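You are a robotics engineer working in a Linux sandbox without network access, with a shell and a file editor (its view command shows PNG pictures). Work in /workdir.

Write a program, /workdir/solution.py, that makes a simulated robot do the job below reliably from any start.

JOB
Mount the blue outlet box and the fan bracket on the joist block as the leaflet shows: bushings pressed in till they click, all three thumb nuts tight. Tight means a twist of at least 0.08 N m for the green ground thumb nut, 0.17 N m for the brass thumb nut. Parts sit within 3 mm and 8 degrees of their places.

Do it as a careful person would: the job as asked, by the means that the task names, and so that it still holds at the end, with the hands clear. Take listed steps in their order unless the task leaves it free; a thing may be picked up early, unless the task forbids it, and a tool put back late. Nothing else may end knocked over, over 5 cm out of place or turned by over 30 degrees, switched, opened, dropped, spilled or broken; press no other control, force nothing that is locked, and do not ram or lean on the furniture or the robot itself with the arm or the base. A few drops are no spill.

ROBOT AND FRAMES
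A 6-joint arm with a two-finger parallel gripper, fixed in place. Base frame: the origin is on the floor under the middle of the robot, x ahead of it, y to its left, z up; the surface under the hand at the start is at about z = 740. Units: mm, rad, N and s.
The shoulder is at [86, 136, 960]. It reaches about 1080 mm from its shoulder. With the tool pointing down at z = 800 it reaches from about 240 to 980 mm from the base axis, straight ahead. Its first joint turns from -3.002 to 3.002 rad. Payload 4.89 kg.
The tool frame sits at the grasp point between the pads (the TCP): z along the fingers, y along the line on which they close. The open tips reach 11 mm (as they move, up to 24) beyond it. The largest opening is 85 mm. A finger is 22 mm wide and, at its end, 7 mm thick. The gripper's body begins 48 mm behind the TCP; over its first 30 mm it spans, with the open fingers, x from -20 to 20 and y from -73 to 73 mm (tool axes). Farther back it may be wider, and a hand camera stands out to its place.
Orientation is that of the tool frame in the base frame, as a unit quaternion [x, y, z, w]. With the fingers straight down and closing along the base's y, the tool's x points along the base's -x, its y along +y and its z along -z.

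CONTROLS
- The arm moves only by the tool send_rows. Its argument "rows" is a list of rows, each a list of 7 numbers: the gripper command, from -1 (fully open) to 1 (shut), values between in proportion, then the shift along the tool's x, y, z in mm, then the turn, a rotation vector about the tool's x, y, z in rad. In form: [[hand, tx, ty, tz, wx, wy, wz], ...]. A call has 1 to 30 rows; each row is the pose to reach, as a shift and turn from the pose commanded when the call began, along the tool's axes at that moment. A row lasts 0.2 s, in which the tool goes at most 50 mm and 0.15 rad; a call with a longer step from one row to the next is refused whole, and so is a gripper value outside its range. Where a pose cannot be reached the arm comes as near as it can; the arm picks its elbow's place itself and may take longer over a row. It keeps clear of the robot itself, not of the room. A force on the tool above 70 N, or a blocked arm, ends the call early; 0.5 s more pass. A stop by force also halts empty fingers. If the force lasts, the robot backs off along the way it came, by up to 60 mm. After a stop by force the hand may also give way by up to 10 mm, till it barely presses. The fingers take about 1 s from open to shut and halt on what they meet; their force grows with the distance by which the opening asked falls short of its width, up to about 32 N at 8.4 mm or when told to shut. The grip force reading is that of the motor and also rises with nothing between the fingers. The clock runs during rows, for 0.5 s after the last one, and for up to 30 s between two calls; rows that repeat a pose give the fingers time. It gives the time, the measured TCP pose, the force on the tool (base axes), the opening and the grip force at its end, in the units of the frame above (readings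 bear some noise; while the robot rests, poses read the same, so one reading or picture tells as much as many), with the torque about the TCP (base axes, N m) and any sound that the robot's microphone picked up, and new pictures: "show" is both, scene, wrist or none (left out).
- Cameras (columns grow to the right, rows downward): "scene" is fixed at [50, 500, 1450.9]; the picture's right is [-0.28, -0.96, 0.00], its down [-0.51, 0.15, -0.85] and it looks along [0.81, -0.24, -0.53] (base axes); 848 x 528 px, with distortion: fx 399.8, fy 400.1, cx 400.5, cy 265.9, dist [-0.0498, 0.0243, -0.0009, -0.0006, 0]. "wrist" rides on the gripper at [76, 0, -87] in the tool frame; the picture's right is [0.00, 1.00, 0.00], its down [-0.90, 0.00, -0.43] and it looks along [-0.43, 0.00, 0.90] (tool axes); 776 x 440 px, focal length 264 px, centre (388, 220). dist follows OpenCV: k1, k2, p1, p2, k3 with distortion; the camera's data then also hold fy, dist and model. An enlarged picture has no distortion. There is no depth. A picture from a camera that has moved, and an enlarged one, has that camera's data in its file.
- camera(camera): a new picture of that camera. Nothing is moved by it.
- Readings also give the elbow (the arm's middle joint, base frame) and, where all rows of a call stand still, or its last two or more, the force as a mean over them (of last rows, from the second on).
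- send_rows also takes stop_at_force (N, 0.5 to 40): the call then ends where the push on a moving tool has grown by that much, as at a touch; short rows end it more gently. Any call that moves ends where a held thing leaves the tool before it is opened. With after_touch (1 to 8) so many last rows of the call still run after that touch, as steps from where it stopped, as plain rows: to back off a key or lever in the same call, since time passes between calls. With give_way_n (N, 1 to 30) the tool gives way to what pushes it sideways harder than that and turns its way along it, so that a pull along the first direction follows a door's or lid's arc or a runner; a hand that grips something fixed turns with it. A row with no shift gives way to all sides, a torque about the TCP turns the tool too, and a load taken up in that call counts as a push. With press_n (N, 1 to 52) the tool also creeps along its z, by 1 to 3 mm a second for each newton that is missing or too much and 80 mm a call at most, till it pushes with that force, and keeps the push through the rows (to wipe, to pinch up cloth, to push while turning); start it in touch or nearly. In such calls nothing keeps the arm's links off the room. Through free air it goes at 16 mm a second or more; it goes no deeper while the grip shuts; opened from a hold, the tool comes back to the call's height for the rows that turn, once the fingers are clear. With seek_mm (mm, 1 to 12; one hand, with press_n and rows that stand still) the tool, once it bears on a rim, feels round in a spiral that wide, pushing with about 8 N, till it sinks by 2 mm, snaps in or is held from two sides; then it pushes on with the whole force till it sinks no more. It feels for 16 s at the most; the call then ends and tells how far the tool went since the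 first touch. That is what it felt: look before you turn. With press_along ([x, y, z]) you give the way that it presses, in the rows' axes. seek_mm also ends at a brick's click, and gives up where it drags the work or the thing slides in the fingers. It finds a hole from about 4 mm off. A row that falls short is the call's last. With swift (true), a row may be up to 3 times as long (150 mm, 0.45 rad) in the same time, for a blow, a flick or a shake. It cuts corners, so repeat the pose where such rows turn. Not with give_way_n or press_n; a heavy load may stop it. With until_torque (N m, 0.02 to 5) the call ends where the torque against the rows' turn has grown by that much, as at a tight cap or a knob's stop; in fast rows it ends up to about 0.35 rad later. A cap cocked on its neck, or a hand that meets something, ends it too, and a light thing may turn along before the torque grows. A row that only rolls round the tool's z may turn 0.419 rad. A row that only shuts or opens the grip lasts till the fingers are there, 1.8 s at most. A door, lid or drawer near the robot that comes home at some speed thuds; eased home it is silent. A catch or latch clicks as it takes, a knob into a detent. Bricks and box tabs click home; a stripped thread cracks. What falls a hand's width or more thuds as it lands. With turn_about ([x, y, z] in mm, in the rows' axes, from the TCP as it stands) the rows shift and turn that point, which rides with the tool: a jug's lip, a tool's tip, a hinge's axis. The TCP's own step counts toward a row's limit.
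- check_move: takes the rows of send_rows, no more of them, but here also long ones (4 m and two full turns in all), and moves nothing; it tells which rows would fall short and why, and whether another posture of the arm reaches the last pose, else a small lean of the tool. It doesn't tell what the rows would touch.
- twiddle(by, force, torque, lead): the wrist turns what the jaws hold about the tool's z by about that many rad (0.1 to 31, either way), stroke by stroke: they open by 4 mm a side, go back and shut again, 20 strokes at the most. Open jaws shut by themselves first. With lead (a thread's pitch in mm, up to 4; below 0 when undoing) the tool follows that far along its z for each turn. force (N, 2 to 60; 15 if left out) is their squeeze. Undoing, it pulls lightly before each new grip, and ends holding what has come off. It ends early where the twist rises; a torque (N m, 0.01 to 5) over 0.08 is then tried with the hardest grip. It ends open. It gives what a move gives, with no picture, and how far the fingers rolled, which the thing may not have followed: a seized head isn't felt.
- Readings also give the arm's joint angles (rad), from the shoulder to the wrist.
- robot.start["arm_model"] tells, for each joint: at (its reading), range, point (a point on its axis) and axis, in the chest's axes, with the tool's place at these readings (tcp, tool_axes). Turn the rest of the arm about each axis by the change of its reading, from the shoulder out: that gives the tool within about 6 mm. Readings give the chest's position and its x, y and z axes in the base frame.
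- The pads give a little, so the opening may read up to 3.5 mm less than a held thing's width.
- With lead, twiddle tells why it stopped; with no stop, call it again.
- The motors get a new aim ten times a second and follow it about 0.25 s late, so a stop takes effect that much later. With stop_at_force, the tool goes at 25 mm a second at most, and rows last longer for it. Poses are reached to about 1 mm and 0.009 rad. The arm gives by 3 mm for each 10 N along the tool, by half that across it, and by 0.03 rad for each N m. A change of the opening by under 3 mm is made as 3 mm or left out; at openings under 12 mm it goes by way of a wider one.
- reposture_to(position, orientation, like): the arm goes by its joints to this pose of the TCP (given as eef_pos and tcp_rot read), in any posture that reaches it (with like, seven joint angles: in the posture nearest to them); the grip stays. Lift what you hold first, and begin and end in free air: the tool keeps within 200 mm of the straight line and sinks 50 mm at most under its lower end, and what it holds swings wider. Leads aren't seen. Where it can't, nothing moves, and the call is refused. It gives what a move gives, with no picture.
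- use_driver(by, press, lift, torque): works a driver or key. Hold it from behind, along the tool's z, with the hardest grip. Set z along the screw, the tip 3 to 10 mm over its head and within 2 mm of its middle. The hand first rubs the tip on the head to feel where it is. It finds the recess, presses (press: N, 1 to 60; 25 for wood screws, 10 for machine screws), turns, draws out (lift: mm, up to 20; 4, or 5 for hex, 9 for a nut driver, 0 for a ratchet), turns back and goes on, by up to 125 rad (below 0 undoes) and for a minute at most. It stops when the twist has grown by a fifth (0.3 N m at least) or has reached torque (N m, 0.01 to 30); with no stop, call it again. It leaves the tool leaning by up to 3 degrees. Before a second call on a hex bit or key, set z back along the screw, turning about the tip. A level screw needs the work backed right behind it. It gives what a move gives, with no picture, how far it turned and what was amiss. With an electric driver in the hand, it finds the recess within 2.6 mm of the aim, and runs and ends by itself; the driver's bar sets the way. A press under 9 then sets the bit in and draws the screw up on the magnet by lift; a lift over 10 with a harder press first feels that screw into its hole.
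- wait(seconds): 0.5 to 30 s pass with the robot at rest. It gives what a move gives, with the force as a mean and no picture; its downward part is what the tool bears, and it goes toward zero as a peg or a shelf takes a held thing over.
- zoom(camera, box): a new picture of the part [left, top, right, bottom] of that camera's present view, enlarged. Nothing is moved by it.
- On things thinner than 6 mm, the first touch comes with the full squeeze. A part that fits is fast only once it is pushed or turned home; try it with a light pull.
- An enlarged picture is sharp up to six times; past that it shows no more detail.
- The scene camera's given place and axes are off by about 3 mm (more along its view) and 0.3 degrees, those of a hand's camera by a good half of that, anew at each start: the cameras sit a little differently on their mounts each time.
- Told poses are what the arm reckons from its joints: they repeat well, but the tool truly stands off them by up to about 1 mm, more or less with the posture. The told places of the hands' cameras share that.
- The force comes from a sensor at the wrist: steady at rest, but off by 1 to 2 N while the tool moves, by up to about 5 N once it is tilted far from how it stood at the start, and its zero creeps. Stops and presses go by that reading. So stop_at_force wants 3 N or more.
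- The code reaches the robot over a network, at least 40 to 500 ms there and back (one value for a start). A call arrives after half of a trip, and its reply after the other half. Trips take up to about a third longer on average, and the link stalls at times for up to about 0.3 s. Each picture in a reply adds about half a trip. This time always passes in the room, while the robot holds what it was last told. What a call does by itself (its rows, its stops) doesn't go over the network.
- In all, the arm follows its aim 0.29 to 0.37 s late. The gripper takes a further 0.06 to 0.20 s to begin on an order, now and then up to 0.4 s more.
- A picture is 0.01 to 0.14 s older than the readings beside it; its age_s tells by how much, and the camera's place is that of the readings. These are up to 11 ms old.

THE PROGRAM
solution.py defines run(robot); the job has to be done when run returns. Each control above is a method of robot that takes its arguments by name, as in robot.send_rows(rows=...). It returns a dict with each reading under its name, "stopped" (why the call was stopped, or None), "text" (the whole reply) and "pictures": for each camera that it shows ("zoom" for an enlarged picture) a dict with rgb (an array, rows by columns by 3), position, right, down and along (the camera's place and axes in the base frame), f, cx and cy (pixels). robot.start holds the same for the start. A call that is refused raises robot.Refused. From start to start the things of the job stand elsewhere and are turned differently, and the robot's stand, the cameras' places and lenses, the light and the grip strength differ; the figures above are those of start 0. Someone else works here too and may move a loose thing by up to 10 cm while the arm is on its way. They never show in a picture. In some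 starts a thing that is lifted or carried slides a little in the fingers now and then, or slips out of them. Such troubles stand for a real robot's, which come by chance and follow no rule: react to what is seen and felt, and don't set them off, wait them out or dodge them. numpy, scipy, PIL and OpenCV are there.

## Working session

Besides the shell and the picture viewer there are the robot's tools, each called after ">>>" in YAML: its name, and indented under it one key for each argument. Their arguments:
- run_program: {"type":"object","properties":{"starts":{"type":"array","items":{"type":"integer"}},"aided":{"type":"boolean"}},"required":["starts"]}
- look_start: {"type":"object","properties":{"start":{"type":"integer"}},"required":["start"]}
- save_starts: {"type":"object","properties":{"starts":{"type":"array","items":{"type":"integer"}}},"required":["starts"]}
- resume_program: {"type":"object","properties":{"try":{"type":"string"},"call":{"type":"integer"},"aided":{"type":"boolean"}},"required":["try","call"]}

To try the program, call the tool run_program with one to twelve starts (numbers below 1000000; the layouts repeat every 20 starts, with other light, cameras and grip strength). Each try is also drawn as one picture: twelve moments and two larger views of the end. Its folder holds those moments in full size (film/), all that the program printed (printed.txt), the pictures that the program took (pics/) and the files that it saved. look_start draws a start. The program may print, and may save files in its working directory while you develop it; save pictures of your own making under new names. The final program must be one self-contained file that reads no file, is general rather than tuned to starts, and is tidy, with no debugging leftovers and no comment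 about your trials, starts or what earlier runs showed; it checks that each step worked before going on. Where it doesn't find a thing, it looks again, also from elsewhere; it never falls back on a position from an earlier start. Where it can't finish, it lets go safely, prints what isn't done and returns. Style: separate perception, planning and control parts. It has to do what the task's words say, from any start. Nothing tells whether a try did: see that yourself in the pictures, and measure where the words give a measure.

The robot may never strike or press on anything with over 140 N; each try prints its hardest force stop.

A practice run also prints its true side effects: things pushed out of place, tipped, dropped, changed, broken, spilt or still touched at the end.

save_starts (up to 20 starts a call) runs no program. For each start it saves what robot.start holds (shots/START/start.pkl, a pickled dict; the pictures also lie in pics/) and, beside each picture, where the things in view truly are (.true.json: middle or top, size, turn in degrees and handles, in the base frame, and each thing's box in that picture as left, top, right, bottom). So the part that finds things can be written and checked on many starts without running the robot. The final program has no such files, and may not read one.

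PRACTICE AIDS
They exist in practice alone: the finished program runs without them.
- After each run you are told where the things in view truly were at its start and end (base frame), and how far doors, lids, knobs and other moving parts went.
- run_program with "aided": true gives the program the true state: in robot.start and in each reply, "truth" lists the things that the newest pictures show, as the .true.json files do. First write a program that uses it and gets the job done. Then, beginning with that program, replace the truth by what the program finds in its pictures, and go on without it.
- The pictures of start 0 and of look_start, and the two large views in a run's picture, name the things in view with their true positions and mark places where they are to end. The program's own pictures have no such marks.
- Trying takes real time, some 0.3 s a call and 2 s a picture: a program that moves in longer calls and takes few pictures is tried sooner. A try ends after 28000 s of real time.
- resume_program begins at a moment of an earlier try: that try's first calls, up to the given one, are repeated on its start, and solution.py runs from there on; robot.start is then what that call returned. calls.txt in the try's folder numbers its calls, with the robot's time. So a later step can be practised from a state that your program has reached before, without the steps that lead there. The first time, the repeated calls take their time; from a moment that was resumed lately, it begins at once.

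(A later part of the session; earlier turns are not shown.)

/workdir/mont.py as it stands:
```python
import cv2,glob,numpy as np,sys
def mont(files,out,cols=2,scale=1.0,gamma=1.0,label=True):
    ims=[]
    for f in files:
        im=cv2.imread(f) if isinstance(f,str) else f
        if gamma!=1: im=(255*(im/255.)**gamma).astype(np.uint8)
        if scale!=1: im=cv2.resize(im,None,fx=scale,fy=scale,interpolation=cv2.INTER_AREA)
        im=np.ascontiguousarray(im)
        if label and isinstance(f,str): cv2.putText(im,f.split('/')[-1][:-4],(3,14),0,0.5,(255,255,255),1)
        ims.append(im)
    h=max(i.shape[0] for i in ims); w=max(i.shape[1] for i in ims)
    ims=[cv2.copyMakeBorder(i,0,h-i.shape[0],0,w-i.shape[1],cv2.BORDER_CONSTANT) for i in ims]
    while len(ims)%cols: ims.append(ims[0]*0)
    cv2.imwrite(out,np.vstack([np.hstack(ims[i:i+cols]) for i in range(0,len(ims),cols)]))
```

```bash
cd /workdir && cat src/g_arm.py src/z_run.py && cat tails/common.py tails/full.py && ls tails
```

```text
# ======================================================================================
# Control
# ======================================================================================

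class Arm:
    """Moves the arm to poses of the base frame and takes pictures with its camera."""

    def __init__(self, robot):
        self.robot, self.reply = robot, robot.start
        self.aim = self.pose
        self.asked = min(self.opening, FULL_OPENING)
        self.mount = CAMERA_MOUNT
        self.lens = robot.start['pictures']['wrist']
        self.sounds = ''

    @property
    def pose(self):
        return pose(Rotation.from_quat(self.reply['tcp_rot']).as_matrix(), self.reply['eef_pos'])

    @property
    def opening(self):
        return self.reply['opening']

    @property
    def force(self):
        return np.array(self.reply['force'])

    def call(self, control, **arguments):
        try:
            self.reply = getattr(self.robot, control)(**arguments)
        except self.robot.Refused as refusal:
            raise Trouble(f'the robot refused a move: {refusal}') from None
        self.sounds += self.reply['text'].partition('heard:')[2]

    def follow(self, poses, **options):
        """Runs through poses, a row each; False if a force or an obstacle ended that early."""
        grip = float(np.clip(1 - 2 * self.asked / FULL_OPENING, -1, 1))
        for first in range(0, len(poses), 30):
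            part, start = poses[first:first + 30], self.aim
            rows = [[grip, *untwist(inverse(start) @ place).tolist()] for place in part]
            self.call('send_rows', rows=rows, **options)
            self.aim = part[-1]
            if self.reply['stopped']:
                self.aim = self.stopping_place([start] + part)
                return False
        return True

    def stopping_place(self, poses):
        """The pose that stays commanded after a stop: on the way, as far as the tool got."""
        here = self.pose
        way = [blend(a, b, share) for a, b in zip(poses, poses[1:])
               for share in np.linspace(0, 1, 2 + int(5 * length(b[:3, 3] - a[:3, 3])))]
        nearest = min(way, key=lambda place: length(place[:3, 3] - here[:3, 3])
                      + 100 * length(place[:3, :3] - here[:3, :3]))
        return nearest if length(nearest[:3, 3] - here[:3, 3]) < 3 else here

    def run_along(self, way, pace=40):
        """Follows a dense list of poses, starting and ending gently."""
        way = [self.aim] + list(way)
        steps = [untwist(inverse(a) @ b) for a, b in zip(way, way[1:])]
        marks = np.cumsum([0] + [max(length(s[:3]) / pace, length(s[3:]) / 0.13, 1e-6)
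                                 for s in steps])
        count = int(np.ceil(marks[-1])) + 2
        paces = np.minimum(np.minimum(np.arange(count), np.arange(count)[::-1]) + 1, 3) / 3
        places = np.interp(np.cumsum(paces) / paces.sum() * marks[-1], marks, range(len(way)))
        index = np.minimum(places.astype(int), len(way) - 2)
        rows = [blend(way[i], way[i + 1], place - i) for i, place in zip(index, places)]
        if not self.follow(rows + rows[-1:]):
            raise Trouble('the move was cut short: ' + str(self.reply['stopped']))
        miss = untwist(inverse(self.aim) @ self.pose)
        if length(miss[:3]) > 2 or length(miss[3:]) > 0.012:
            goal, self.aim = self.aim, self.pose
            if length(miss[:3]) > 12 or length(miss[3:]) > 0.1 or not self.follow([goal] * 2):
                raise Trouble('the arm did not get where it was sent')

    def move(self, goal, pace=30):
        self.run_along([goal], pace)

    def feel(self, offset, force=4.0, pace=2.0):
        """Shifts slowly in a straight line; False if it met something on the way."""
        count = max(1, int(np.ceil(length(offset) / pace)))
        return self.follow([shift(offset * (i + 1) / count) @ self.aim for i in range(count)],
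                           stop_at_force=force)

    def settle(self, position, tolerance=0.35):
        """Corrects the aim until the TCP reads as near to a position as the arm can get it."""
        for tries in range(6):
            miss = position - self.pose[:3, 3]
            if length(miss * (1, 1, 0.3)) < tolerance + 0.08 * tries:
                break
            self.follow([shift(0.7 * miss) @ self.aim] * 2)

    def grip(self, opening):
        self.asked = float(np.clip(opening, 0, FULL_OPENING))
        self.follow([self.aim] * 3)

    def twiddle(self, **how):
        self.call('twiddle', **how)
        roll = untwist(inverse(self.aim) @ self.pose)[5]
        self.aim = pose((self.aim @ turn(roll * Z))[:3, :3], self.pose[:3, 3])
        self.asked = self.opening

    def view(self, picture):
        return View(picture, self.reply['eef_pos'], self.mount, self.opening)

    def wide_view(self):
        return self.view(self.robot.camera(camera='wrist')['pictures']['wrist'])

    def close_view(self, points, margin):
        """An enlarged picture that holds the points and so many mm around them."""
        local = carry(inverse(self.pose @ self.mount), np.atleast_2d(points))
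        local[:, 2] = np.maximum(local[:, 2], 20)
        size = np.array(self.lens['rgb'].shape[1::-1])
        pixels = (self.lens['cx'], self.lens['cy']) + self.lens['f'] * local[:, :2] / local[:, 2:]
        around = self.lens['f'] * margin / local[:, 2:] * (1 + (local[:, :2] / local[:, 2:]) ** 2)
        low, high = (np.clip(edge, 0, size) for edge in ((pixels - around).min(0),
                                                         (pixels + around).max(0)))
        half = size / 2 * np.clip(((high - low) / size).max(), 1 / 6, 1)
        middle = np.clip((low + high) / 2, half, size - half)
        box = np.r_[middle - half, middle + half].round().astype(int).tolist()
        return self.view(self.robot.zoom(camera='wrist', box=box)['pictures']['zoom'])


def run(robot):
    fitter, left = Fitter(robot), list(STEPS)
    try:
        fitter.survey()
        while left:
            fitter.carry_out(left[0])
            left.pop(0)
        print('All parts are mounted; the bushings have clicked and the nuts are tight.')
    except Trouble as trouble:
        print(f'Stopped: {trouble}. Not mounted: ' + ', '.join(step.kind.name for step in left) + '.')
    try:
        if fitter.planner:
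            fitter.stand_back()
    except Trouble as trouble:
        print(f'The hand could not stand back: {trouble}.')
import pickle, time, os, traceback
np.set_printoptions(precision=2,suppress=True,linewidth=200)
class Spy:
    def __init__(s,r,n=0):
        s.r=r; s.start=r.start; s.Refused=r.Refused; s.n=n; s.pics=0; s.loud=False
    def __getattr__(s,name):
        f=getattr(s.r,name)
        def call(**k):
            out=f(**k); s.n+=1
            if name in('zoom','camera'): s.pics+=1
            elif s.loud or out.get('stopped') or name!='send_rows' or 'heard' in out['text'].lower():
                extra=[l for l in out['text'].split('\n') if not l.startswith(('time_s','eef_pos','tcp_rot','force:','torque:','opening','finger_force','joint','elbow','chest'))]
                print(f"   [{s.n}] {name}",{a:b for a,b in k.items() if a!='rows'},len(k.get('rows',())),'p',out['eef_pos'],'F',out['force'],'T',out['torque'],'o',out['opening'],out['finger_force'],' | '.join(e[:110] for e in extra))
            return out
        return call
def pack(v): return dict(rgb=v.rgb.astype('u1'),tool=v.tool,pose=v.pose,f=v.f,centre=v.centre,opening=v.opening)
_init=View.__init__
def _init2(self,picture,tcp,mount,opening):
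    _init(self,picture,tcp,mount,opening); self.opening=opening
View.__init__=_init2
KINDS={k.name:k for k in LARGE+SMALL}
def unpack(d):
    v=View.__new__(View); v.rgb=d['rgb'].astype(np.float32); v.tool=d['tool']; v.pose=d['pose']; v.f=d['f']; v.centre=d['centre']; v.opening=d['opening']
    v.size=np.array(v.rgb.shape[1::-1]); v.screens=[]; v.slopes={}; v.hand=Body(fingers(round(d['opening'])),v.tool); return v
def save(F,spy,name,**more):
    B=F.bench; T=lambda L:[(t.kind.name,t.pose,t.sureness) for t in L]
    if not os.path.exists('base.pkl'): pickle.dump(dict(start=spy.start,wide=[pack(v) for v in F.wide_views],room=B.room),open('base.pkl','wb'))
    pickle.dump(dict(mount=F.arm.mount,block=B.block,grey=B.grey,loose=T(B.loose),mounted=T(B.mounted),aim=F.arm.aim,asked=F.arm.asked,n=spy.n,
        load=F.load and (B.loose.index(F.load.thing),F.load.grip),**more),open(f'state_{name}.pkl','wb'))
    print(f'## saved {name} at call {spy.n}, pics {spy.pics}, t={F.arm.reply["time_s"]}')
def restore(robot,folder,name):
    b=pickle.load(open(f'/workdir/runs/{folder}/base.pkl','rb')); s=pickle.load(open(f'/workdir/runs/{folder}/state_{name}.pkl','rb'))
    spy=Spy(robot,s['n']); spy.start=b['start']; F=Fitter(spy); F.arm.reply=robot.start
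    F.arm.mount,F.arm.aim,F.arm.asked=s['mount'],s['aim'],s['asked']; F.bench=B=Bench(s['block']); B.grey,B.room=s['grey'],b['room']
    F.planner=Planner(F.kinematics,B); F.wide_views=[unpack(d) for d in b['wide']]
    B.loose,B.mounted=([Thing(KINDS[n],p,u) for n,p,u in s[k]] for k in('loose','mounted'))
    if s['load']: F.load=Load(B.loose[s['load'][0]],s['load'][1])
    return F,spy,s
def brief(P): return f"{P[:3,3].round(2)} T{tilt_of(P)/DEG:.1f} Y{heading(P[:3,0])/DEG:.1f}"
NOTE=[0]
def note(tag,view,shape,place):
    """saves an overlay and the view"""
    im=(255*(view.rgb[:,:,::-1]/255.)**0.75).astype('u1').copy(); p,t=visible_edges(view,shape,place)
    if len(p):
        px,n=draw_edges(view,place,p,t); o,w=find_edges(view,px,n,4)
        for q,ww,oo in zip(px,w,o): cv2.circle(im,tuple(int(x) for x in np.round(q*16)),20,(0,255,255) if ww>0.2 and abs(oo)<2 else (255,0,255),-1,cv2.LINE_AA,4)
    NOTE[0]+=1; os.makedirs('notes',exist_ok=True); name=f'notes/{NOTE[0]:03d}_{tag}'
    cv2.imwrite(name+'.jpg',im)
    names={id(v):k for k,v in globals().items() if isinstance(v,Shape)}
    pickle.dump(dict(pack(view),place=place,shape=names[id(shape)],screens=[(names[id(s)],P) for s,P in view.screens]),open(name+'.pkl','wb'))
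    return NOTE[0]
def short(kind): return kind.name.split()[-1] if 'nut' not in kind.name else kind.name.split()[0]
_tri=triangulate
def triangulate(views,kind,guesses,bench):
    t=_tri(views,kind,guesses,bench)
    print('  inspect',[note('inspect_'+short(kind),v,kind.shape,t.pose) for v in views],kind.name,t.middle.round(1),brief(t.pose),f'sure {t.sureness:.2f} hover {bench.hover(carry(t.pose,kind.shape.points)):.1f}','guesses',[round(tilt_of(g)/DEG) for g in guesses]); return t
_held=held_part
def held_part(view,kind,grip):
    f=_held(view,kind,grip); free=inverse(view.tool)@fit_pose([view],kind.shape,view.tool@f.pose,1.0).pose
    print('  held',note('held_'+short(kind),view,kind.shape,view.tool@f.pose),f.pose[:3,3],'was',grip[:3,3],'rot',untwist(inverse(grip)@f.pose)[3:]/DEG,f'sup {f.support:.2f}','free',free[:3,3],untwist(inverse(grip)@free)[3:]/DEG,'open',view.opening); return f
_find=find_parts
def find_parts(views,wanted,bench):
    out=_find(views,wanted,bench)
    for t in out: print('  cand',t.kind.name,t.middle.round(),f'T{tilt_of(t.pose)/DEG:.0f} {t.sureness:.2f}')
    return out
_cal=calibrate
def calibrate(views,shape,place):
    m,p=_cal(views,shape,place); print('  calib',untwist(inverse(CAMERA_MOUNT)@m)*[1,1,1,1e3,1e3,1e3],brief(p),np.array([support_of(v,shape,p) for v in views]))
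    return m,p
_ms=Fitter.measure_seated
def _measure_seated(F,thing,seat):
    look=F.look_at; views=[]
    F.look_at=lambda *a,**k:(views.append(look(*a,**k)),views[-1])[1]
    try: f=_ms(F,thing,seat)
    finally: del F.look_at
    print('  check',[note('check_'+short(thing.kind),v,thing.kind.shape,f.pose) for v in views],brief(inverse(seat)@f.pose),f'sup {f.support:.2f}','in block',(inverse(F.bench.block)@f.pose)[:3,3])
    return f
Fitter.measure_seated=_measure_seated
_drift=drift_of
def drift_of(view,body):
    d=_drift(view,body); print('  drift',note('drift',view,body.shape,shift(d)@body.pose),d,f'sup {support_of(view,body.shape,shift(d)@body.pose):.2f}'); return d
_ho=Fitter.height_over
def _height(F,seat):
    h=_ho(F,seat)
    if abs(h-_height.last)>0.01: print(f'  height {h:.2f} lateral',((F.arm.pose@F.load.grip)-seat)[:2,3])
    _height.last=h; return h
_height.last=0; Fitter.height_over=_height

def wrap_method(name,before=None,after=None):
    old=getattr(Fitter,name)
    def new(F,*a,**k):
        if before: before(F,*a,**k)
        out=old(F,*a,**k)
        if after: after(F,out,*a,**k)
        return out
    setattr(Fitter,name,new)
T0=time.time(); COUNT={'scan':0}
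def _scanned(F,out,*a,**k):
    COUNT['scan']+=1; pickle.dump(dict(wide=[pack(v) for v in out[0]],close=[pack(v) for v in out[1]],args=(a,k)),open(f"scan{COUNT['scan']}.pkl",'wb')); print('  scan',COUNT['scan'],a,k)
wrap_method('scan',after=_scanned)
wrap_method('survey',after=lambda F,out:save(F,F.arm.robot,'survey'))
wrap_method('carry_out',before=lambda F,step:print('=====',len(F.bench.mounted),step.kind.name,f'real {time.time()-T0:.0f}s'),after=lambda F,out,step:save(F,F.arm.robot,f'step{len(F.bench.mounted)-1}'))
wrap_method('set_down',before=lambda F:print('  set_down',F.arm.robot.n),after=lambda F,out:print('  set down done',F.arm.robot.n))
_grasp=Planner.grasp
def _grasp2(P,thing,seats):
    g=_grasp(P,thing,seats); print(f'  grasp lean {g.lean/DEG:.0f} tilt {tilt_of(-g.tool)/DEG:.0f} facing {heading(-g.tool[:3,0])/DEG:.0f} open {g.opening} at',g.tool[:3,3]); return g
Planner.grasp=_grasp2
def go_on(F):
    for step in STEPS[len(F.bench.mounted):]: F.carry_out(step)
    F.stand_back(); print('ALL DONE')


def run0(robot):
    fitter, left = Fitter(robot), list(STEPS)
    try:
        fitter.survey()
        while left:
            fitter.carry_out(left[0])
            left.pop(0)
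        print('All parts are mounted; the bushings have clicked and the nuts are tight.')
    except Trouble as trouble:
        print(f'Stopped: {trouble}. Not mounted: ' + ', '.join(step.kind.name for step in left) + '.')
    try:
        if fitter.planner:
            fitter.stand_back()
    except Trouble as trouble:
        print(f'The hand could not stand back: {trouble}.')

def run(robot):
    run0(Spy(robot))
clr.py
common.py
full.py
m1.py
m2.py
m3.py
m4.py
survey.py
tq.py
tq1.py
```

```bash
cd /workdir && cat src/i_job.py
```

```text
# ======================================================================================
# The job
# ======================================================================================

TABLE_GUESS = 740.0

# seat: the part's pose in the block's frame; entry: how far above that it meets its stud or hole;
# release: how far above it the fingers let go.
Step = namedtuple('Step', 'kind seat entry release')


def on_studs(kind, height, release):
    return [Step(kind, shift(*at, height), STUD_TOP - height, release) for at in STUDS]


STEPS = ([Step(OUTLET_BOX, np.eye(4), STUD_TOP, 0),
          Step(GREEN_NUT, shift(0, 0, BOSS_TOP), GROUND_STUD_TOP - BOSS_TOP, 0)]
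         + [Step(CABLE_BUSHING, shift(*at, BOX_FLOOR - 6), 6, 0) for at in CABLE_HOLES]
         + on_studs(STEEL_SPACER, 3, 13) + on_studs(RUBBER_ISOLATOR, 39, 0)
         + [Step(FAN_BRACKET, shift(0, 0, 48) @ turn(-45 * DEG * Z), STUD_TOP - 48, 0)]
         + on_studs(WIDE_WASHER, 51, 3.5) + on_studs(BRASS_NUT, 53, 0))

# A thread's pitch, the torque to tighten it with (N m), and how far above its seat a nut starts.
Thread = namedtuple('Thread', 'pitch torque start')
THREADS = {GREEN_NUT.name: Thread(0.8, 0.125, 4.3), BRASS_NUT.name: Thread(1.0, 0.23, 7.0)}
HARDEST_PRESS, ATTEMPTS = 52.0, 7


class Fitter:
    """Looks, plans and moves, step by step."""

    def __init__(self, robot):
        self.arm = Arm(robot)
        self.kinematics = Kinematics(robot.start)
        self.bench = self.planner = self.load = None
        self.wide_views = []

    # ---- moving and looking

    def go(self, goal, pace=40):
        way = self.planner.way(self.arm.aim, goal, self.arm.opening, self.load)
        self.arm.run_along(way, pace)

    def picture(self, points, margin, but=None):
        view = self.arm.close_view(points, margin)
        view.screens = self.bench.standing(but)
        return view

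    def look_at(self, point, distance, margin, but=None, **how):
        self.go(self.planner.viewpoint(point, distance, self.arm.opening, but=but, **how))
        return self.picture(point, margin, but)

    # ---- getting to know the bench

    def suppose_block(self, block):
        """Sets up a bench around a block, with everything taken to be high until it is seen."""
        self.bench = Bench(block)
        self.bench.set_heights(np.full(Bench.CELLS[:2], float(TALLEST_THING)))
        self.planner = Planner(self.kinematics, self.bench)

    def find_block(self):
        arm = self.arm
        views = [arm.view(arm.lens)]
        for aside in np.array([0, -45, 45, -90, 90, 0]) * DEG:
            for frame in board_guesses(views, TABLE_GUESS, 2):
                self.suppose_block(frame)
                view = self.look_at(frame[:3, 3], 440, 130, slant=20 * DEG)
                view.screens = []
                guesses = [frame @ turn(angle * DEG * Z) for angle in (-6, 0, 6)]
                fit = search([view], BLOCK, guesses, 30, keep=2)[0]
                if fit.support > 0.5 and tilt_of(fit.pose) < 3 * DEG:
                    self.suppose_block(shift(fit.pose[:3, 3]) @ turn(heading(fit.pose[:3, 0]) * Z))
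                    return
            self.go(turn(aside * Z) @ shift(480, 0, TABLE_GUESS + 400) @ hand_down(0))
            views.append(arm.wide_view())
        raise Trouble('the joist block is nowhere to be seen')

    def scan(self, rows=(-150, 30, 210), columns=(-330, 20, 370), aside=0.0):
        """Wide and enlarged pictures from above a grid of bench points."""
        wide, close = [], []
        facing = heading(self.bench.frame[:3, 0]) + aside
        self.arm.grip(FULL_OPENING)
        for number, x in enumerate(rows):
            for y in columns[::-1 if number % 2 else 1]:
                point = carry(self.bench.frame, (x, y, TABLE_TOP))
                self.go(self.planner.viewpoint(point, 480, FULL_OPENING, facing, 18 * DEG, 8 * DEG))
                wide.append(self.arm.wide_view())
                close.append(self.arm.close_view(point, 120))
        return wide, close

    def calibrate_camera(self):
        """Finds the camera's true place on the hand and the block's exact pose."""
        block, views = self.bench.block, []
        for aside, slant, pitch in ((0, 40, 20), (60, 25, 0), (125, 25, 0), (0, 0, -20),
                                    (-60, 45, 20), (-125, 25, 0), (-30, 20, 0)):
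            views.append(self.look_at(carry(block, 10 * Z), 250, 100, slant=slant * DEG,
                                      facing=heading(block[:3, 0]) + aside * DEG, pitch=pitch * DEG))
            views[-1].screens = []
        self.arm.mount, block = calibrate(views, BLOCK, block)
        if np.median([support_of(view, BLOCK, block) for view in views]) < 0.5:
            raise Trouble('the joist block cannot be measured')
        self.suppose_block(block)
        return views

    def survey(self):
        self.find_block()
        wide, close = self.scan()
        self.bench.set_heights(obstacle_heights(wide, self.bench))
        self.calibrate_camera()
        for view in wide + close:
            view.pose = view.tool @ self.arm.mount
        self.wide_views = wide
        self.bench.grey = board_grey(wide, self.bench)
        self.take_stock(wide, close)

    def missing(self, kinds):
        """How many parts of each of the kinds are still needed but not known."""
        known = [thing.kind for thing in self.bench.loose + self.bench.mounted]
        counts = {kind: sum(step.kind is kind for step in STEPS) - known.count(kind) for kind in kinds}
        return {kind: count for kind, count in counts.items() if count > 0}

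    def take_stock(self, wide, close):
        """Adds the needed parts that the views show; doubtful ones only after a closer look."""
        bench = self.bench
        for views, kinds in ((wide, LARGE), (close, SMALL)):
            bench.set_heights(obstacle_heights(self.wide_views, bench))
            for thing in find_parts(views, self.missing(kinds), bench):
                if self.missing([thing.kind]):
                    bench.loose.append(thing)
                    if thing.sureness < 0.75 and not self.inspect(thing):
                        bench.loose.remove(thing)
        bench.set_heights(obstacle_heights(self.wide_views, bench))

    def inspect(self, thing):
        """Measures a loose part from two sides; False if it is not where it was thought to be."""
        kind, size = thing.kind, thing.kind.shape.radius
        views, guesses = [], []
        for aside in (-30 * DEG, 30 * DEG):
            views.append(self.look_at(thing.middle, 160 + size, size + 22, thing,
                                      facing=heading(thing.middle) + aside, slant=30 * DEG,
                                      pitch=14 * DEG))
            seen = recognise(views[-1], kind, thing.middle, self.bench, 16)
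            guesses.append(seen.pose)
            if seen.sureness > 0.5:
                thing.pose = seen.pose
        seen = triangulate(views, kind, guesses, self.bench)
        if seen.sureness > 0.45:
            thing.pose, thing.sureness = seen.pose, seen.sureness
        return seen.sureness > 0.45

    def look_for(self, thing):
        """Forgets a part that is not where it was, and looks for it around that place."""
        self.bench.loose.remove(thing)
        x, y, _ = carry(inverse(self.bench.frame), thing.middle)
        for aside in np.array([0, 80, -50]) * DEG:
            if self.missing([thing.kind]):
                self.take_stock(*self.scan([x], [y], aside))

    def locate(self, kind):
        """A loose part of a kind, freshly measured. Sweeps the bench anew if none is known."""
        sweeps = [dict(rows=(-220, -60, 120), columns=(-450, -150, 150, 450), aside=aside * DEG)
                  for aside in (50, -50)]
        for _ in range(8):
            known = [thing for thing in self.bench.loose if thing.kind is kind]
            if known:
                thing = max(known, key=lambda thing: thing.sureness)
                if self.inspect(thing):
                    return thing
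                self.look_for(thing)
            elif sweeps:
                self.take_stock(*self.scan(**sweeps.pop()))
        raise NotFound(f'the {kind.name} is nowhere to be seen')

    # ---- taking a part

    def pick(self, thing, seats):
        """Grips a part and lifts it a little."""
        arm, kind = self.arm, thing.kind
        grasp = self.planner.grasp(thing, seats)
        arm.grip(grasp.opening)
        ready = grasp.tool @ shift(0, 0, -STANDOFF)
        self.go(ready)
        thing.failed_grasps.append(grasp.tool)
        view = self.picture(thing.middle, kind.shape.radius + 6, thing)
        if support_of(view, kind.shape, thing.pose) < 0.3:
            raise Trouble(f'the {kind.name} has moved')
        arm.settle(ready[:3, 3], 0.5)
        arm.feel(STANDOFF * grasp.tool[:3, 2], 5)
        if length(arm.pose[:3, 3] - grasp.tool[:3, 3]) > 2.5:
            arm.move(ready)
            raise Trouble(f'the fingers met something at the {kind.name}')
        arm.grip(kind.width - (5 if kind is RUBBER_ISOLATOR else 9))
        thing.pose = grasp.part
        grip = inverse(arm.pose) @ grasp.part
        grip[1, 3] = (inverse(grasp.tool) @ grasp.part)[1, 3]
        self.load = Load(thing, grip)
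        arm.move(shift(25 * Z) @ arm.aim, 10)
        self.measure_load()
        thing.failed_grasps.clear()

    def jaws_hold(self):
        """Whether something keeps the jaws from closing as far as they are told to."""
        return self.arm.reply['finger_force'] > 3 and self.arm.opening > self.arm.asked + 1

    def measure_load(self, also=np.empty((0, 3))):
        """Finds how the part lies in the fingers, from a picture that also holds other points."""
        thing, grip = self.load
        points = carry(self.arm.pose @ grip, thing.kind.shape.points[::5])
        view = self.picture(np.vstack([points, also]), 7, thing)
        fit = held_part(view, thing.kind, grip)
        if fit.support < (0.4 if thing.kind in LARGE else 0.0 if self.jaws_hold() else 0.6):
            raise Trouble(f'the {thing.kind.name} is not in the fingers')
        if fit.support > 0.3:
            self.load = Load(thing, fit.pose)
        view.screens.append(Body(thing.kind.shape, view.tool @ self.load.grip))
        return view

    def let_go(self, spare):
        """Opens a little and draws the hand back."""
        arm, thing = self.arm, self.load.thing
        thing.pose, self.load = arm.pose @ self.load.grip, None
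        arm.grip(max(thing.kind.width + spare, arm.opening))
        arm.move(arm.aim @ shift(0, 0, -STANDOFF), 12)

    def set_down(self):
        """Stands the held part on a free spot."""
        goal = self.planner.set_down(self.load, self.load.thing.middle)
        self.go(shift(20 * Z) @ goal, 25)
        self.arm.feel(-24 * Z, 3, 1.0)
        self.let_go(12)

    def held_straight(self):
        """Whether the part can be mounted as it is held."""
        kind, grip = self.load.thing.kind, self.load.grip
        lean, aside = tilt_of(-grip), abs(grip[0, 3])
        if kind.name in THREADS:
            return lean < 4 * DEG and aside < 2
        return kind in LARGE or lean < 10 * DEG

    def fetch(self, step):
        """Takes the part for a step; one that lies or leans is stood up first."""
        kind = step.kind
        for _ in range(5):
            if not self.load:
                self.pick(self.locate(kind), self.seats_of(step))
            if self.held_straight():
                return
            self.set_down()
        raise Trouble(f'the {kind.name} does not stay upright')

    # ---- mounting it

    def host_of(self, step):
        """The body whose stud or hole takes a part."""
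        inside = step.kind in (GREEN_NUT, CABLE_BUSHING)
        return self.bench.mounted[0].body if inside else Body(BLOCK, self.bench.block)

    def seats_of(self, step):
        """The like poses that a part may have when it is mounted."""
        turns = 2 if step.kind is OUTLET_BOX else 1 if step.kind is FAN_BRACKET else 24
        seat = self.host_of(step).pose @ step.seat
        return [seat @ turn(2 * np.pi * n / turns * Z) for n in range(turns)]

    def offer(self, step):
        """Holds the part just over its stud or hole; gives its pose when it is seated."""
        kind, host = step.kind, self.host_of(step)
        seat = self.planner.seat_turn(self.load, self.seats_of(step), kind.width + 6, step.release)
        self.go(shift((step.entry + 30) * Z) @ seat @ inverse(self.load.grip), 25)
        view = self.measure_load(carry(seat, [(x, y, step.entry) for x in (-8, 8) for y in (-8, 8)]))
        if not self.held_straight():
            raise Trouble(f'the {kind.name} has turned in the fingers')
        view.screens = [body for body in view.screens if body.shape is not host.shape]
        seat = shift(drift_of(view, host)) @ seat
        goal = shift((step.entry + 6) * Z) @ seat @ inverse(self.load.grip)
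        self.arm.move(goal, 12)
        self.arm.settle(goal[:3, 3])
        return seat

    def height_over(self, seat):
        return (self.arm.pose @ self.load.grip)[2, 3] - seat[2, 3]

    def lower(self, step, seat):
        """Lowers the part by feel; where it catches, tries again a little to the side."""
        arm, start = self.arm, self.arm.aim
        thread = THREADS.get(step.kind.name)
        enough = thread.start + 1.2 if thread else step.release + 2.5
        asides = [radius * turn(angle * DEG * Z)[:3, 0]
                  for radius, step_angle in ((0, 360), (1.1, 90), (2.0, 60))
                  for angle in range(0, 360, step_angle)]
        for aside in asides:
            if aside.any():
                arm.move(shift(aside - 3 * Z) @ start, 8)
            arm.feel((step.release - self.height_over(seat) - 2 * (step.release == 0)) * Z, 6, 1.5)
            if self.height_over(seat) < enough:
                return
        arm.move(start, 8)
        raise Trouble(f'the {step.kind.name} does not go onto its place')

    def tighten(self, step, seat):
        """Runs a nut down its stud until it holds the torque."""
        arm, thread = self.arm, THREADS[step.kind.name]
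        for _ in range(8):
            arm.twiddle(by=15, force=15, torque=thread.torque, lead=thread.pitch)
            if 'torque asked' in str(arm.reply['stopped']):
                return True
        return False

    def press_home(self, seat):
        """Presses on a bushing's flange with the fingertips until it clicks."""
        arm = self.arm
        arm.grip(13)
        above = pose(arm.aim[:3, :3], carry(seat, (18 + tip_reach(13) + 6) * Z))
        arm.move(above)
        idle = arm.force[2]
        arm.feel(-8 * Z, 4, 1.0)
        for _ in range(12):
            missing = HARDEST_PRESS - (arm.force[2] - idle)
            if 'snap' in arm.sounds or missing < 2:
                break
            arm.follow([shift(-min(4, missing / 3) * Z) @ arm.aim] * 4)
        arm.move(shift(30 * Z) @ above, 8)
        return 'snap' in arm.sounds

    def measure_seated(self, thing, seat):
        """Fits a part near its seat, from two sides."""
        shape = thing.kind.shape
        views = [self.look_at(carry(seat, shape.middle), 160 + shape.radius, shape.radius + 12,
                              thing, facing=heading(seat[:3, 3]) + aside * DEG, slant=28 * DEG,
                              pitch=14 * DEG) for aside in (-40, 40)]
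        return fit_pose(views, shape, fit_pose(views, shape, seat, 2.5).pose, 1.0)

    def mount(self, step):
        """Puts the held part in its place, makes it fast and checks that it sits."""
        kind, thing = step.kind, self.load.thing
        seat = self.offer(step)
        self.arm.sounds = ''
        self.lower(step, seat)
        fast = self.tighten(step, seat) if kind.name in THREADS else True
        self.let_go(6)
        if kind is CABLE_BUSHING:
            fast = self.press_home(seat)
        fit = self.measure_seated(thing, seat)
        thing.pose = fit.pose if fit.support > 0.4 else seat
        miss = inverse(seat) @ thing.pose
        if not fast or length(miss[:3, 3]) > 2.8 or tilt_of(miss) > 6 * DEG:
            raise Trouble(f'the {kind.name} does not sit right')
        self.bench.loose.remove(thing)
        self.bench.mounted.append(thing)
        if kind is GREEN_NUT:
            box = self.bench.mounted[0]
            box.pose = self.measure_seated(box, box.pose).pose

    # ---- the whole of it

    def recover(self, keep_part):
        """Gets the hand clear after a mishap and notes where a lost part may have fallen."""
        arm = self.arm
        arm.aim = arm.pose
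        if self.load and not self.jaws_hold():
            thing = self.load.thing
            thing.pose, self.load = arm.pose @ self.load.grip, None
            thing.pose[2, 3] = self.bench.ground(thing.middle)
            arm.grip(thing.kind.width + 6)
        way = self.planner.rise(arm.aim, arm.aim[2, 3] + 40)
        arm.run_along([self.kinematics.forward(joints) for joints in way[1:]] or [arm.aim], 12)
        if self.load and not keep_part:
            self.set_down()

    def carry_out(self, step):
        """Does one step, trying again after mishaps."""
        for attempt in range(ATTEMPTS):
            try:
                if attempt:
                    self.recover(keep_part=attempt % 3)
                self.fetch(step)
                return self.mount(step)
            except NotFound:
                raise
            except Trouble as trouble:
                print(f'Trying again: {trouble}.')
        raise Trouble(f'the {step.kind.name} could not be mounted')

    def stand_back(self):
        """Puts down whatever is held and leaves the hand high over the bench."""
        if self.load:
            self.recover(keep_part=False)
        way = self.planner.rise(self.arm.aim, self.bench.table + 300)
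        self.arm.run_along([self.kinematics.forward(joints) for joints in way[1:]] or [self.arm.aim])
```

```bash
cd /workdir; ls runs; cat rep.py dev.py nm.py t13.py t17.py
```

```text
002_start1
003_start1
004_start1
005_start2
006_start20
006_start26
006_start29
006_start35
007_start21
008_start21
009_start21
010_start21
011_start21
012_start21
013_start21
014_start21
015_start21
016_start21
017_start40
017_start44
017_start45
017_start49
018_start21
"""short report of runs: python3 rep.py 017"""
import sys,glob,re
for d in sorted(glob.glob(f'/workdir/runs/{sys.argv[1]}*')):
    L=open(d+'/printed.txt').read().split('\n'); print('##',d.split('/')[-1]); step=''
    for l in L:
        if l.startswith('====='): step=l[6:]
        if re.search(r'Trying|Stopped|All parts|ALL DONE|Error|could not|set_down|scan [2-9]|left|thud|crack|blocked',l) and 'twiddle' not in l or 'crack' in l: print('  ',step,'|',l.strip()[:230])
    print('  ',[l for l in L if l.startswith('## saved')][-1:])
import glob,pickle,json,sys,time
_src=''.join(open(f).read() for f in sorted(glob.glob('/workdir/src/[a-y]_*.py')))
open('/tmp/_all.py','w').write(_src)
exec(compile(_src,'/tmp/_all.py','exec'))
from mont import mont
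np.set_printoptions(precision=2,suppress=True,linewidth=200)
def overlay(view,bodies,gamma=0.75,crop=None):
    im=(255*(view.rgb[:,:,::-1]/255.)**gamma).astype('u1').copy()
    for shape,place in bodies:
        p,t=visible_edges(view,shape,place)
        if not len(p): continue
        px,n=draw_edges(view,place,p,t); o,w=find_edges(view,px,n,3)
        for q,ww,oo in zip(px,w,o): cv2.circle(im,tuple(int(x) for x in np.round(q*16)),20,(0,255,255) if ww>0.2 and abs(oo)<1.5 else (255,0,255),-1,cv2.LINE_AA,4)
    if crop:
        c=view.project(carry(bodies[0][1],bodies[0][0].middle)); x=int(np.clip(c[0]-crop/2,0,im.shape[1]-crop)); im=im[:,x:x+crop]
    return im
def curve_report(views,shape,place,reach=5):
    """per-curve offsets"""
    for piece in shape.solids+shape.cuts+shape.inserts:
        for k,(pts,tan) in enumerate(piece.curves(shape.step/2)):
            if not len(pts): continue
            ok0=np.abs(shape.distance(pts))<0.31
            A=[];b=[]
            if isinstance(piece,Cone): d1=np.cross(tan,Z); d2=np.tile(Z,(len(pts),1))
            elif abs(tan[0,2])>0.9: d1=np.tile(X,(len(pts),1)); d2=np.tile(Y,(len(pts),1))
            else: d1=np.cross(tan,Z); d2=np.tile(Z,(len(pts),1))
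            for v in views:
                s=ok0&~shape.hides(pts,carry(inverse(place),v.eye))&v.holds(v.project(carry(place,pts)),4)
                if not s.any(): continue
                o,w,own,_=edge_equations(v,place,pts[s],tan[s],reach)
                cols=[(own[:,:3]*d1[s]).sum(1),(own[:,:3]*d2[s]).sum(1)]
                if isinstance(piece,Cone): cols+=[own[:,0],own[:,1]] if (piece.x or piece.y) else []
                A.append(np.array(cols).T*np.sqrt(w)[:,None]); b.append(o*np.sqrt(w))
            if not A: continue
            A=np.vstack(A);b=np.concatenate(b); n=(np.abs(A).sum(1)>0).sum()
            if n<6: continue
            x=np.linalg.solve(A.T@A+np.eye(A.shape[1]),A.T@b)
            desc=f"circle@{piece.x},{piece.y} r={(piece.r0,piece.r1)[k]} z={(piece.z0,piece.z1)[k]}" if isinstance(piece,Cone) else f"line {pts.mean(0)} n{d1[0]}"
            print('  ',desc,'->',x,f'n={n}/{len(b)}')
def fit_dims(views,build,dims,place,lens=False,reaches=(12,10,8,6,4,4,3,3,3),corr=np.eye(4),level=False,fixed=()):
    names=[n for n in dims if n not in fixed]; dims=dict(dims); d0=dict(dims)
    for reach in reaches:
        shape=build(**dims); alt=[build(**{**dims,n:dims[n]+0.001}) for n in names]
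        K=12+len(names); M=np.diag(np.r_[1e-3*np.ones(3),[1e9 if level else 1]*2,1,([.25]*3+[1/0.004**2]*3 if lens else [1e12]*6),0.3*np.ones(len(names))]); b=np.zeros(K); rms=[]
        for v in views:
            eye=carry(inverse(place),v.eye)
            def allp(s):
                L=[l for pc in s.solids+s.inserts for l in pc.outline(eye,s.step)]+[c for pc in s.solids+s.cuts+s.inserts for c in pc.curves(s.step)]
                return np.vstack([l[0] for l in L]),np.vstack([l[1] for l in L])
            p,t=allp(shape); s=shape.on_surface(p)&~shape.hides(p,eye)&v.holds(v.project(carry(place,p)),4)
            o,w,own,ln=edge_equations(v,place,p[s],t[s],reach)
            cols=[]
            for a in alt:
                q=allp(a)[0]
                cols.append((own[:,:3]*(q[s]-p[s])).sum(1)/0.001 if len(q)==len(p) else 0*o)
            J=np.c_[own,ln,np.array(cols).T]; M+=J.T*w@J; b+=J.T*w@o; rms.append(np.sqrt((w*o*o).sum()/w.sum()))
        x=np.linalg.solve(M,b); place=place@twist(x[:6])
        if lens:
            corr=corr@twist(x[6:12])
            for v in views: v.pose=v.told@corr
        for n,dx in zip(names,x[12:]): dims[n]+=dx
    print({k:round(float(v),2) for k,v in dims.items()},'rms',np.array(rms),'pose',untwist(place)*[1,1,1,1e3,1e3,1e3])
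    return dims,place,corr
def unpack(d):
    v=View.__new__(View); v.rgb=d['rgb'].astype(np.float32); v.tool=d['tool']; v.pose=d['pose']; v.f=d['f']; v.centre=d['centre']
    v.size=np.array(v.rgb.shape[1::-1]); v.screens=[]; v.slopes={}; v.hand=Body(fingers(round(d['opening'])),v.tool); return v
KN={'ball seat bracket':FAN_BRACKET,'blue outlet box':OUTLET_BOX,'brass thumb nut':BRASS_NUT,'cable bushing':CABLE_BUSHING,'green ground thumb nut':GREEN_NUT,'rubber isolator':RUBBER_ISOLATOR,'steel spacer':STEEL_SPACER,'wide washer':WIDE_WASHER}
def truth(s):
    th={}
    for c in ('scene','wrist'):
        for t in json.load(open(f'/workdir/shots/{s%20}/pics/000_{c}.true.json'))['things']:
            if t['name'] in KN: th[(t['name'],tuple(t['centre']))]=t
    return [Thing(KN[t['name']],shift(t['centre'])@turn(t['yaw']*DEG*Z)@shift(-KN[t['name']].shape.middle)) for t in th.values()]
def noted(run,n):
    d=pickle.load(open(glob.glob(f'/workdir/runs/{run}*/notes/{n:03d}_*.pkl')[0],'rb')); v=unpack(d)
    v.screens=[(globals()[s],P) for s,P in d['screens']]; return v,globals()[d['shape']],d['place']
import sys,glob,cv2
from mont import mont
fs=[f for n in sys.argv[2:] for f in glob.glob(f'runs/{sys.argv[1]}*/notes/{int(n):03d}_*.jpg')]
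mont(fs,'/tmp/m.png',2 if len(fs)<=4 else 3,0.9 if len(fs)<=4 else 0.65)
from dev import *
def report(found,T):
    for f in found:
        d=min([(length(f.middle-t.middle),t.kind.name) for t in T]); ok=d[0]<9 and d[1]==f.kind.name
        print('  ','ok ' if ok else 'BAD',f.kind.name[:14].ljust(14),f.middle.round(),f'T{tilt_of(f.pose)/DEG:.0f} s{f.sureness:.2f}',round(d[0],1),'' if ok else d[1])
    for t in T:
        if not any(f.kind is t.kind and length(f.middle-t.middle)<9 for f in found): print('   MISSED',t.kind.name,t.middle)
for f in sys.argv[1:]:
    s=int(f.split('start')[1]); D=pickle.load(open(f+'/survey.pkl','rb'))
    B=Bench(D['block']); T=truth(s); C=[unpack(d) for d in D['close']]; W=[unpack(d) for d in D['wide']]
    t=time.time(); B.grey=board_grey(W,B); L=find_parts(W,{k:1 for k in LARGE},B); print(s,'large',time.time()-t)
    B.loose=[next(x for x in L if x.kind is k) for k in LARGE]; B.set_heights(obstacle_heights(W,B))
    S=find_parts(C,{GREEN_NUT:1,BRASS_NUT:2,RUBBER_ISOLATOR:2,CABLE_BUSHING:2,WIDE_WASHER:2,STEEL_SPACER:2},B); print('small',time.time()-t)
    report(L+S,T)
exec(open('dev.py').read())
run,sc=sys.argv[1],sys.argv[2]; P=np.array(eval(sys.argv[3]),float)
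d=pickle.load(open(glob.glob(f'runs/{run}/scan{sc}.pkl')[0],'rb')); ims=[]
for v in map(unpack,d['close']):
    px=v.project(P)
    if v.holds(px,10):
        x,y=px.astype(int); im=cv2.copyMakeBorder(v.rgb[:,:,::-1].astype('u1'),60,60,60,60,0)[y:y+120,x:x+120]; ims.append(cv2.resize(im,None,fx=3,fy=3,interpolation=cv2.INTER_CUBIC))
cv2.imwrite('/tmp/m.png',np.hstack(ims)); print(len(ims))
```

```bash
cd /workdir && grep -n "twiddle\|=====\|Trying\|check \|height" runs/017_start40/printed.txt | cut -c1-330 | tail -60; echo; grep -n "twiddle" runs/017_start49/printed.txt | cut -c1-400
```

```text
53:   [103] twiddle {'by': 15, 'force': 15, 'torque': 0.125, 'lead': 0.8} 0 p [599.5, -239.9, 833.1] F [0.1, -0.4, -1.4] T [0.06, 0.0, -0.03] o 30.0 0.1 mean force: [0.17, -0.3, -1.49] | fingers rolled: 14.992 | strokes: 6
54:   [104] twiddle {'by': 15, 'force': 15, 'torque': 0.125, 'lead': 0.8} 0 p [599.0, -239.7, 833.4] F [0.3, -0.4, -0.7] T [0.07, 0.02, -0.03] o 28.4 0.1 mean force: [0.19, -0.37, -0.55] | fingers rolled: 6.597 | strokes: 4 | stopped: the twist at the wrist rose to the torque asked for
55:  check [19, 20] [ 0.09  0.38 -0.02] T0.2 Y0.1 sup 0.78 in block [0.38 0.39 7.26]
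56:  check [21, 22] [ 0.17 -0.3   0.11] T0.1 Y1.5 sup 0.87 in block [0.11 0.35 0.39]
58:===== 2 cable bushing real 568s
64:  height 11.75 lateral [0.12 0.19]
66:  height 1.15 lateral [0.12 0.19]
69:  check [28, 29] [ 0.4  -0.71 -0.74] T1.5 Y0.6 sup 0.67 in block [-26.51 -28.8   -3.61]
71:===== 3 cable bushing real 636s
77:  height 12.43 lateral [ 0.16 -0.45]
79:  height 0.83 lateral [ 0.66 -0.65]
82:  check [35, 36] [ 0.19 -0.83 -0.32] T1.1 Y-1.3 sup 0.72 in block [28.14 28.28 -3.29]
84:===== 4 steel spacer real 713s
90:  height 64.78 lateral [0.04 0.23]
91:  height 13.28 lateral [0.04 0.13]
92:  check [42, 43] [ 0.3   0.43 -0.38] T0.1 Y-2.5 sup 0.89 in block [ 42.8  -41.6    2.62]
94:===== 5 steel spacer real 760s
100:  height 65.07 lateral [-0.16  0.64]
101:  height 12.77 lateral [-0.36  0.24]
102:  check [49, 50] [ 0.03 -0.08 -0.17] T0.0 Y1.2 sup 0.84 in block [-41.5   42.3    2.83]
104:===== 6 rubber isolator real 810s
110:  height 29.00 lateral [0.07 0.44]
111:  height -0.60 lateral [ 0.5  -0.57]
112:  check [56, 57] [ 0.24 -0.12 -0.16] T0.0 Y-0.5 sup 0.91 in block [ 42.63 -41.89  38.84]
114:===== 7 rubber isolator real 848s
120:  height 28.61 lateral [0.46 0.09]
121:  height 0.11 lateral [ 0.21 -0.22]
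122:  check [63, 64] [ 0.03 -0.05  0.35] T0.1 Y-0.5 sup 0.91 in block [-41.58  42.28  39.35]
124:===== 8 fan bracket real 885s
130:  height 19.87 lateral [-0.29 -0.04]
131:  height 0.27 lateral [-0.59 -0.74]
132:  check [70, 71] [-0.08 -0.77 -0.4 ] T0.0 Y-0.3 sup 0.73 in block [-0.17 -0.23 47.6 ]
134:===== 9 wide washer real 937s
140:  height 16.59 lateral [ 0.14 -0.19]
141:  height 4.09 lateral [ 0.04 -0.09]
142:  check [77, 78] [ 0.16 -0.22 -0.63] T1.1 Y0.0 sup 0.84 in block [ 42.48 -42.16  50.37]
144:===== 10 wide washer real 982s
150:  height 16.13 lateral [-0.35 -0.39]
151:  height 4.23 lateral [-0.45  0.21]
152:  check [84, 85] [-0.39  0.16 -0.39] T0.8 Y0.0 sup 0.91 in block [-41.6   42.49  50.61]
154:===== 11 brass thumb nut real 1033s
160:  height 14.82 lateral [ 0.06 -0.44]
162:  height 6.52 lateral [ 0.06 -0.04]
163:   [363] twiddle {'by': 15, 'force': 15, 'torque': 0.23, 'lead': 1.0} 0 p [640.7, -281.2, 884.5] F [0.8, -0.9, -1.1] T [0.14, 0.1, -0.01] o 35.6 0.0 mean force: [0.68, -0.99, -0.84] | fingers rolled: 14.992 | strokes: 6
164:   [364] twiddle {'by': 15, 'force': 15, 'torque': 0.23, 'lead': 1.0} 0 p [640.6, -281.5, 883.3] F [0.1, -0.7, -0.7] T [0.12, -0.03, 0.01] o 35.6 0.1 mean force: [0.0, -0.95, -0.53] | fingers rolled: 14.992 | strokes: 6
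165:   [365] twiddle {'by': 15, 'force': 15, 'torque': 0.23, 'lead': 1.0} 0 p [640.6, -281.3, 882.9] F [0.7, -0.9, -0.5] T [0.12, 0.08, 0.0] o 36.0 0.0 mean force: [0.76, -0.9, -0.67] | fingers rolled: 7.679 | strokes: 5 | stopped: the twist at the wrist rose to the torque asked for
166:  check [91, 92] [ 0.58  0.62 -0.38] T1.3 Y-2.3 sup 0.59 in block [ 42.96 -41.18  52.62]
168:===== 12 brass thumb nut real 1518s
174:  height 15.03 lateral [-0.25 -0.67]
176:  height 6.63 lateral [-0.05  0.13]
177:   [392] twiddle {'by': 15, 'force': 15, 'torque': 0.23, 'lead': 1.0} 0 p [556.9, -197.7, 884.9] F [0.7, -0.7, -0.7] T [0.1, 0.09, 0.0] o 34.9 0.1 mean force: [0.72, -0.91, -0.49] | fingers rolled: 14.992 | strokes: 6
178:   [393] twiddle {'by': 15, 'force': 15, 'torque': 0.23, 'lead': 1.0} 0 p [557.1, -197.7, 884.2] F [0.1, -0.6, -0.5] T [0.08, 0.0, 0.02] o 34.9 0.1 mean force: [0.17, -0.65, -0.33] | fingers rolled: 14.992 | strokes: 6
179:   [394] twiddle {'by': 15, 'force': 15, 'torque': 0.23, 'lead': 1.0} 0 p [556.7, -198.0, 887.2] F [0.5, -0.4, -0.4] T [0.06, 0.08, 0.01] o 0.0 29.7 mean force: [0.24, -0.92, 0.63] | fingers rolled: 7.854 | strokes: 4 | stopped: the grip shut on nothing
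180:   [395] twiddle {'by': 15, 'force': 15, 'torque': 0.23, 'lead': 1.0} 0 p [556.7, -198.0, 887.2] F [0.6, -0.2, -0.5] T [0.03, 0.07, 0.01] o 0.0 29.6 mean force: [0.5, -0.35, -0.47] | fingers rolled: 0.0 | strokes: 0 | stopped: the jaws are shut, and hold nothing
181:   [396] twiddle {'by': 15, 'force': 15, 'torque': 0.23, 'lead': 1.0} 0 p [556.7, -198.0, 887.2] F [0.3, -0.3, -0.5] T [0.06, 0.05, 0.0] o 0.0 29.3 mean force: [0.52, -0.37, -0.5] | fingers rolled: 0.0 | strokes: 0 | stopped: the jaws are shut, and hold nothing
182:   [397] twiddle {'by': 15, 'force': 15, 'torque': 0.23, 'lead': 1.0} 0 p [556.7, -198.0, 887.2] F [0.9, -0.2, -0.4] T [0.05, 0.12, 0.01] o 0.0 29.6 mean force: [0.55, -0.4, -0.49] | fingers rolled: 0.0 | strokes: 0 | stopped: the jaws are shut, and hold nothing
183:   [398] twiddle {'by': 15, 'force': 15, 'torque': 0.23, 'lead': 1.0} 0 p [556.7, -198.0, 887.2] F [0.5, -0.6, -0.6] T [0.09, 0.05, 0.01] o 0.0 30.0 mean force: [0.48, -0.4, -0.55] | fingers rolled: 0.0 | strokes: 0 | stopped: the jaws are shut, and hold nothing
184:   [399] twiddle {'by': 15, 'force': 15, 'torque': 0.23, 'lead': 1.0} 0 p [556.7, -198.0, 887.2] F [0.6, -0.4, -0.6] T [0.08, 0.07, 0.01] o 0.0 29.3 mean force: [0.5, -0.4, -0.59] | fingers rolled: 0.0 | strokes: 0 | stopped: the jaws are shut, and hold nothing
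185:  check [98, 99] [ 0.48  0.2  -0.16] T1.5 Y0.0 sup 0.58 in block [-41.14  42.41  52.84]
186:Trying again: the brass thumb nut does not sit right.

82:   [182] twiddle {'by': 15, 'force': 15, 'torque': 0.125, 'lead': 0.8} 0 p [642.0, -273.5, 832.4] F [0.3, 0.5, 0.7] T [-0.08, 0.04, -0.01] o 29.6 0.0 mean force: [0.33, 0.77, 0.52] | fingers rolled: 14.992 | strokes: 6
83:   [183] twiddle {'by': 15, 'force': 15, 'torque': 0.125, 'lead': 0.8} 0 p [641.6, -273.9, 832.2] F [-0.3, -0.1, 0.5] T [-0.01, -0.03, 0.01] o 28.9 0.1 mean force: [-0.17, -0.01, 0.49] | fingers rolled: 14.992 | strokes: 6
84:   [184] twiddle {'by': 15, 'force': 15, 'torque': 0.125, 'lead': 0.8} 0 p [642.3, -274.0, 832.7] F [0.5, -0.1, -0.3] T [-0.01, 0.07, 0.01] o 28.9 0.0 mean force: [0.28, 0.13, -0.17] | fingers rolled: 7.714 | strokes: 5 | stopped: the twist at the wrist rose to the torque asked for
231:   [556] twiddle {'by': 15, 'force': 15, 'torque': 0.23, 'lead': 1.0} 0 p [643.3, -333.5, 883.9] F [0.5, 0.0, -0.1] T [-0.01, 0.09, 0.01] o 34.8 0.1 mean force: [0.39, 0.11, -0.17] | fingers rolled: 14.992 | strokes: 6
232:   [557] twiddle {'by': 15, 'force': 15, 'torque': 0.23, 'lead': 1.0} 0 p [642.5, -333.5, 882.5] F [0.1, 0.2, 0.5] T [-0.06, 0.03, 0.0] o 34.8 0.2 mean force: [0.05, 0.29, 0.34] | fingers rolled: 14.992 | strokes: 6
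233:   [558] twiddle {'by': 15, 'force': 15, 'torque': 0.23, 'lead': 1.0} 0 p [642.3, -333.8, 882.2] F [-0.4, 0.4, 0.2] T [-0.09, -0.04, 0.01] o 34.8 0.0 mean force: [-0.37, 0.53, 0.09] | fingers rolled: 7.522 | strokes: 5 | stopped: the twist at the wrist rose to the torque asked for
245:   [587] twiddle {'by': 15, 'force': 15, 'torque': 0.23, 'lead': 1.0} 0 p [642.1, -214.5, 883.7] F [-0.1, -0.2, 0.6] T [0.01, 0.01, 0.01] o 35.6 0.0 mean force: [-0.39, -0.3, 0.42] | fingers rolled: 14.992 | strokes: 6
246:   [588] twiddle {'by': 15, 'force': 15, 'torque': 0.23, 'lead': 1.0} 0 p [642.9, -214.5, 881.2] F [0.0, -0.6, 1.0] T [0.07, 0.04, 0.0] o 35.6 0.1 mean force: [-0.06, -0.62, 0.76] | fingers rolled: 14.992 | strokes: 6
247:   [589] twiddle {'by': 15, 'force': 15, 'torque': 0.23, 'lead': 1.0} 0 p [642.7, -214.5, 880.2] F [-0.3, 0.6, 0.8] T [-0.12, 0.01, 0.0] o 35.9 0.1 mean force: [-0.24, 0.71, 0.78] | fingers rolled: 7.889 | strokes: 5 | stopped: the twist at the wrist rose to the torque asked for
```

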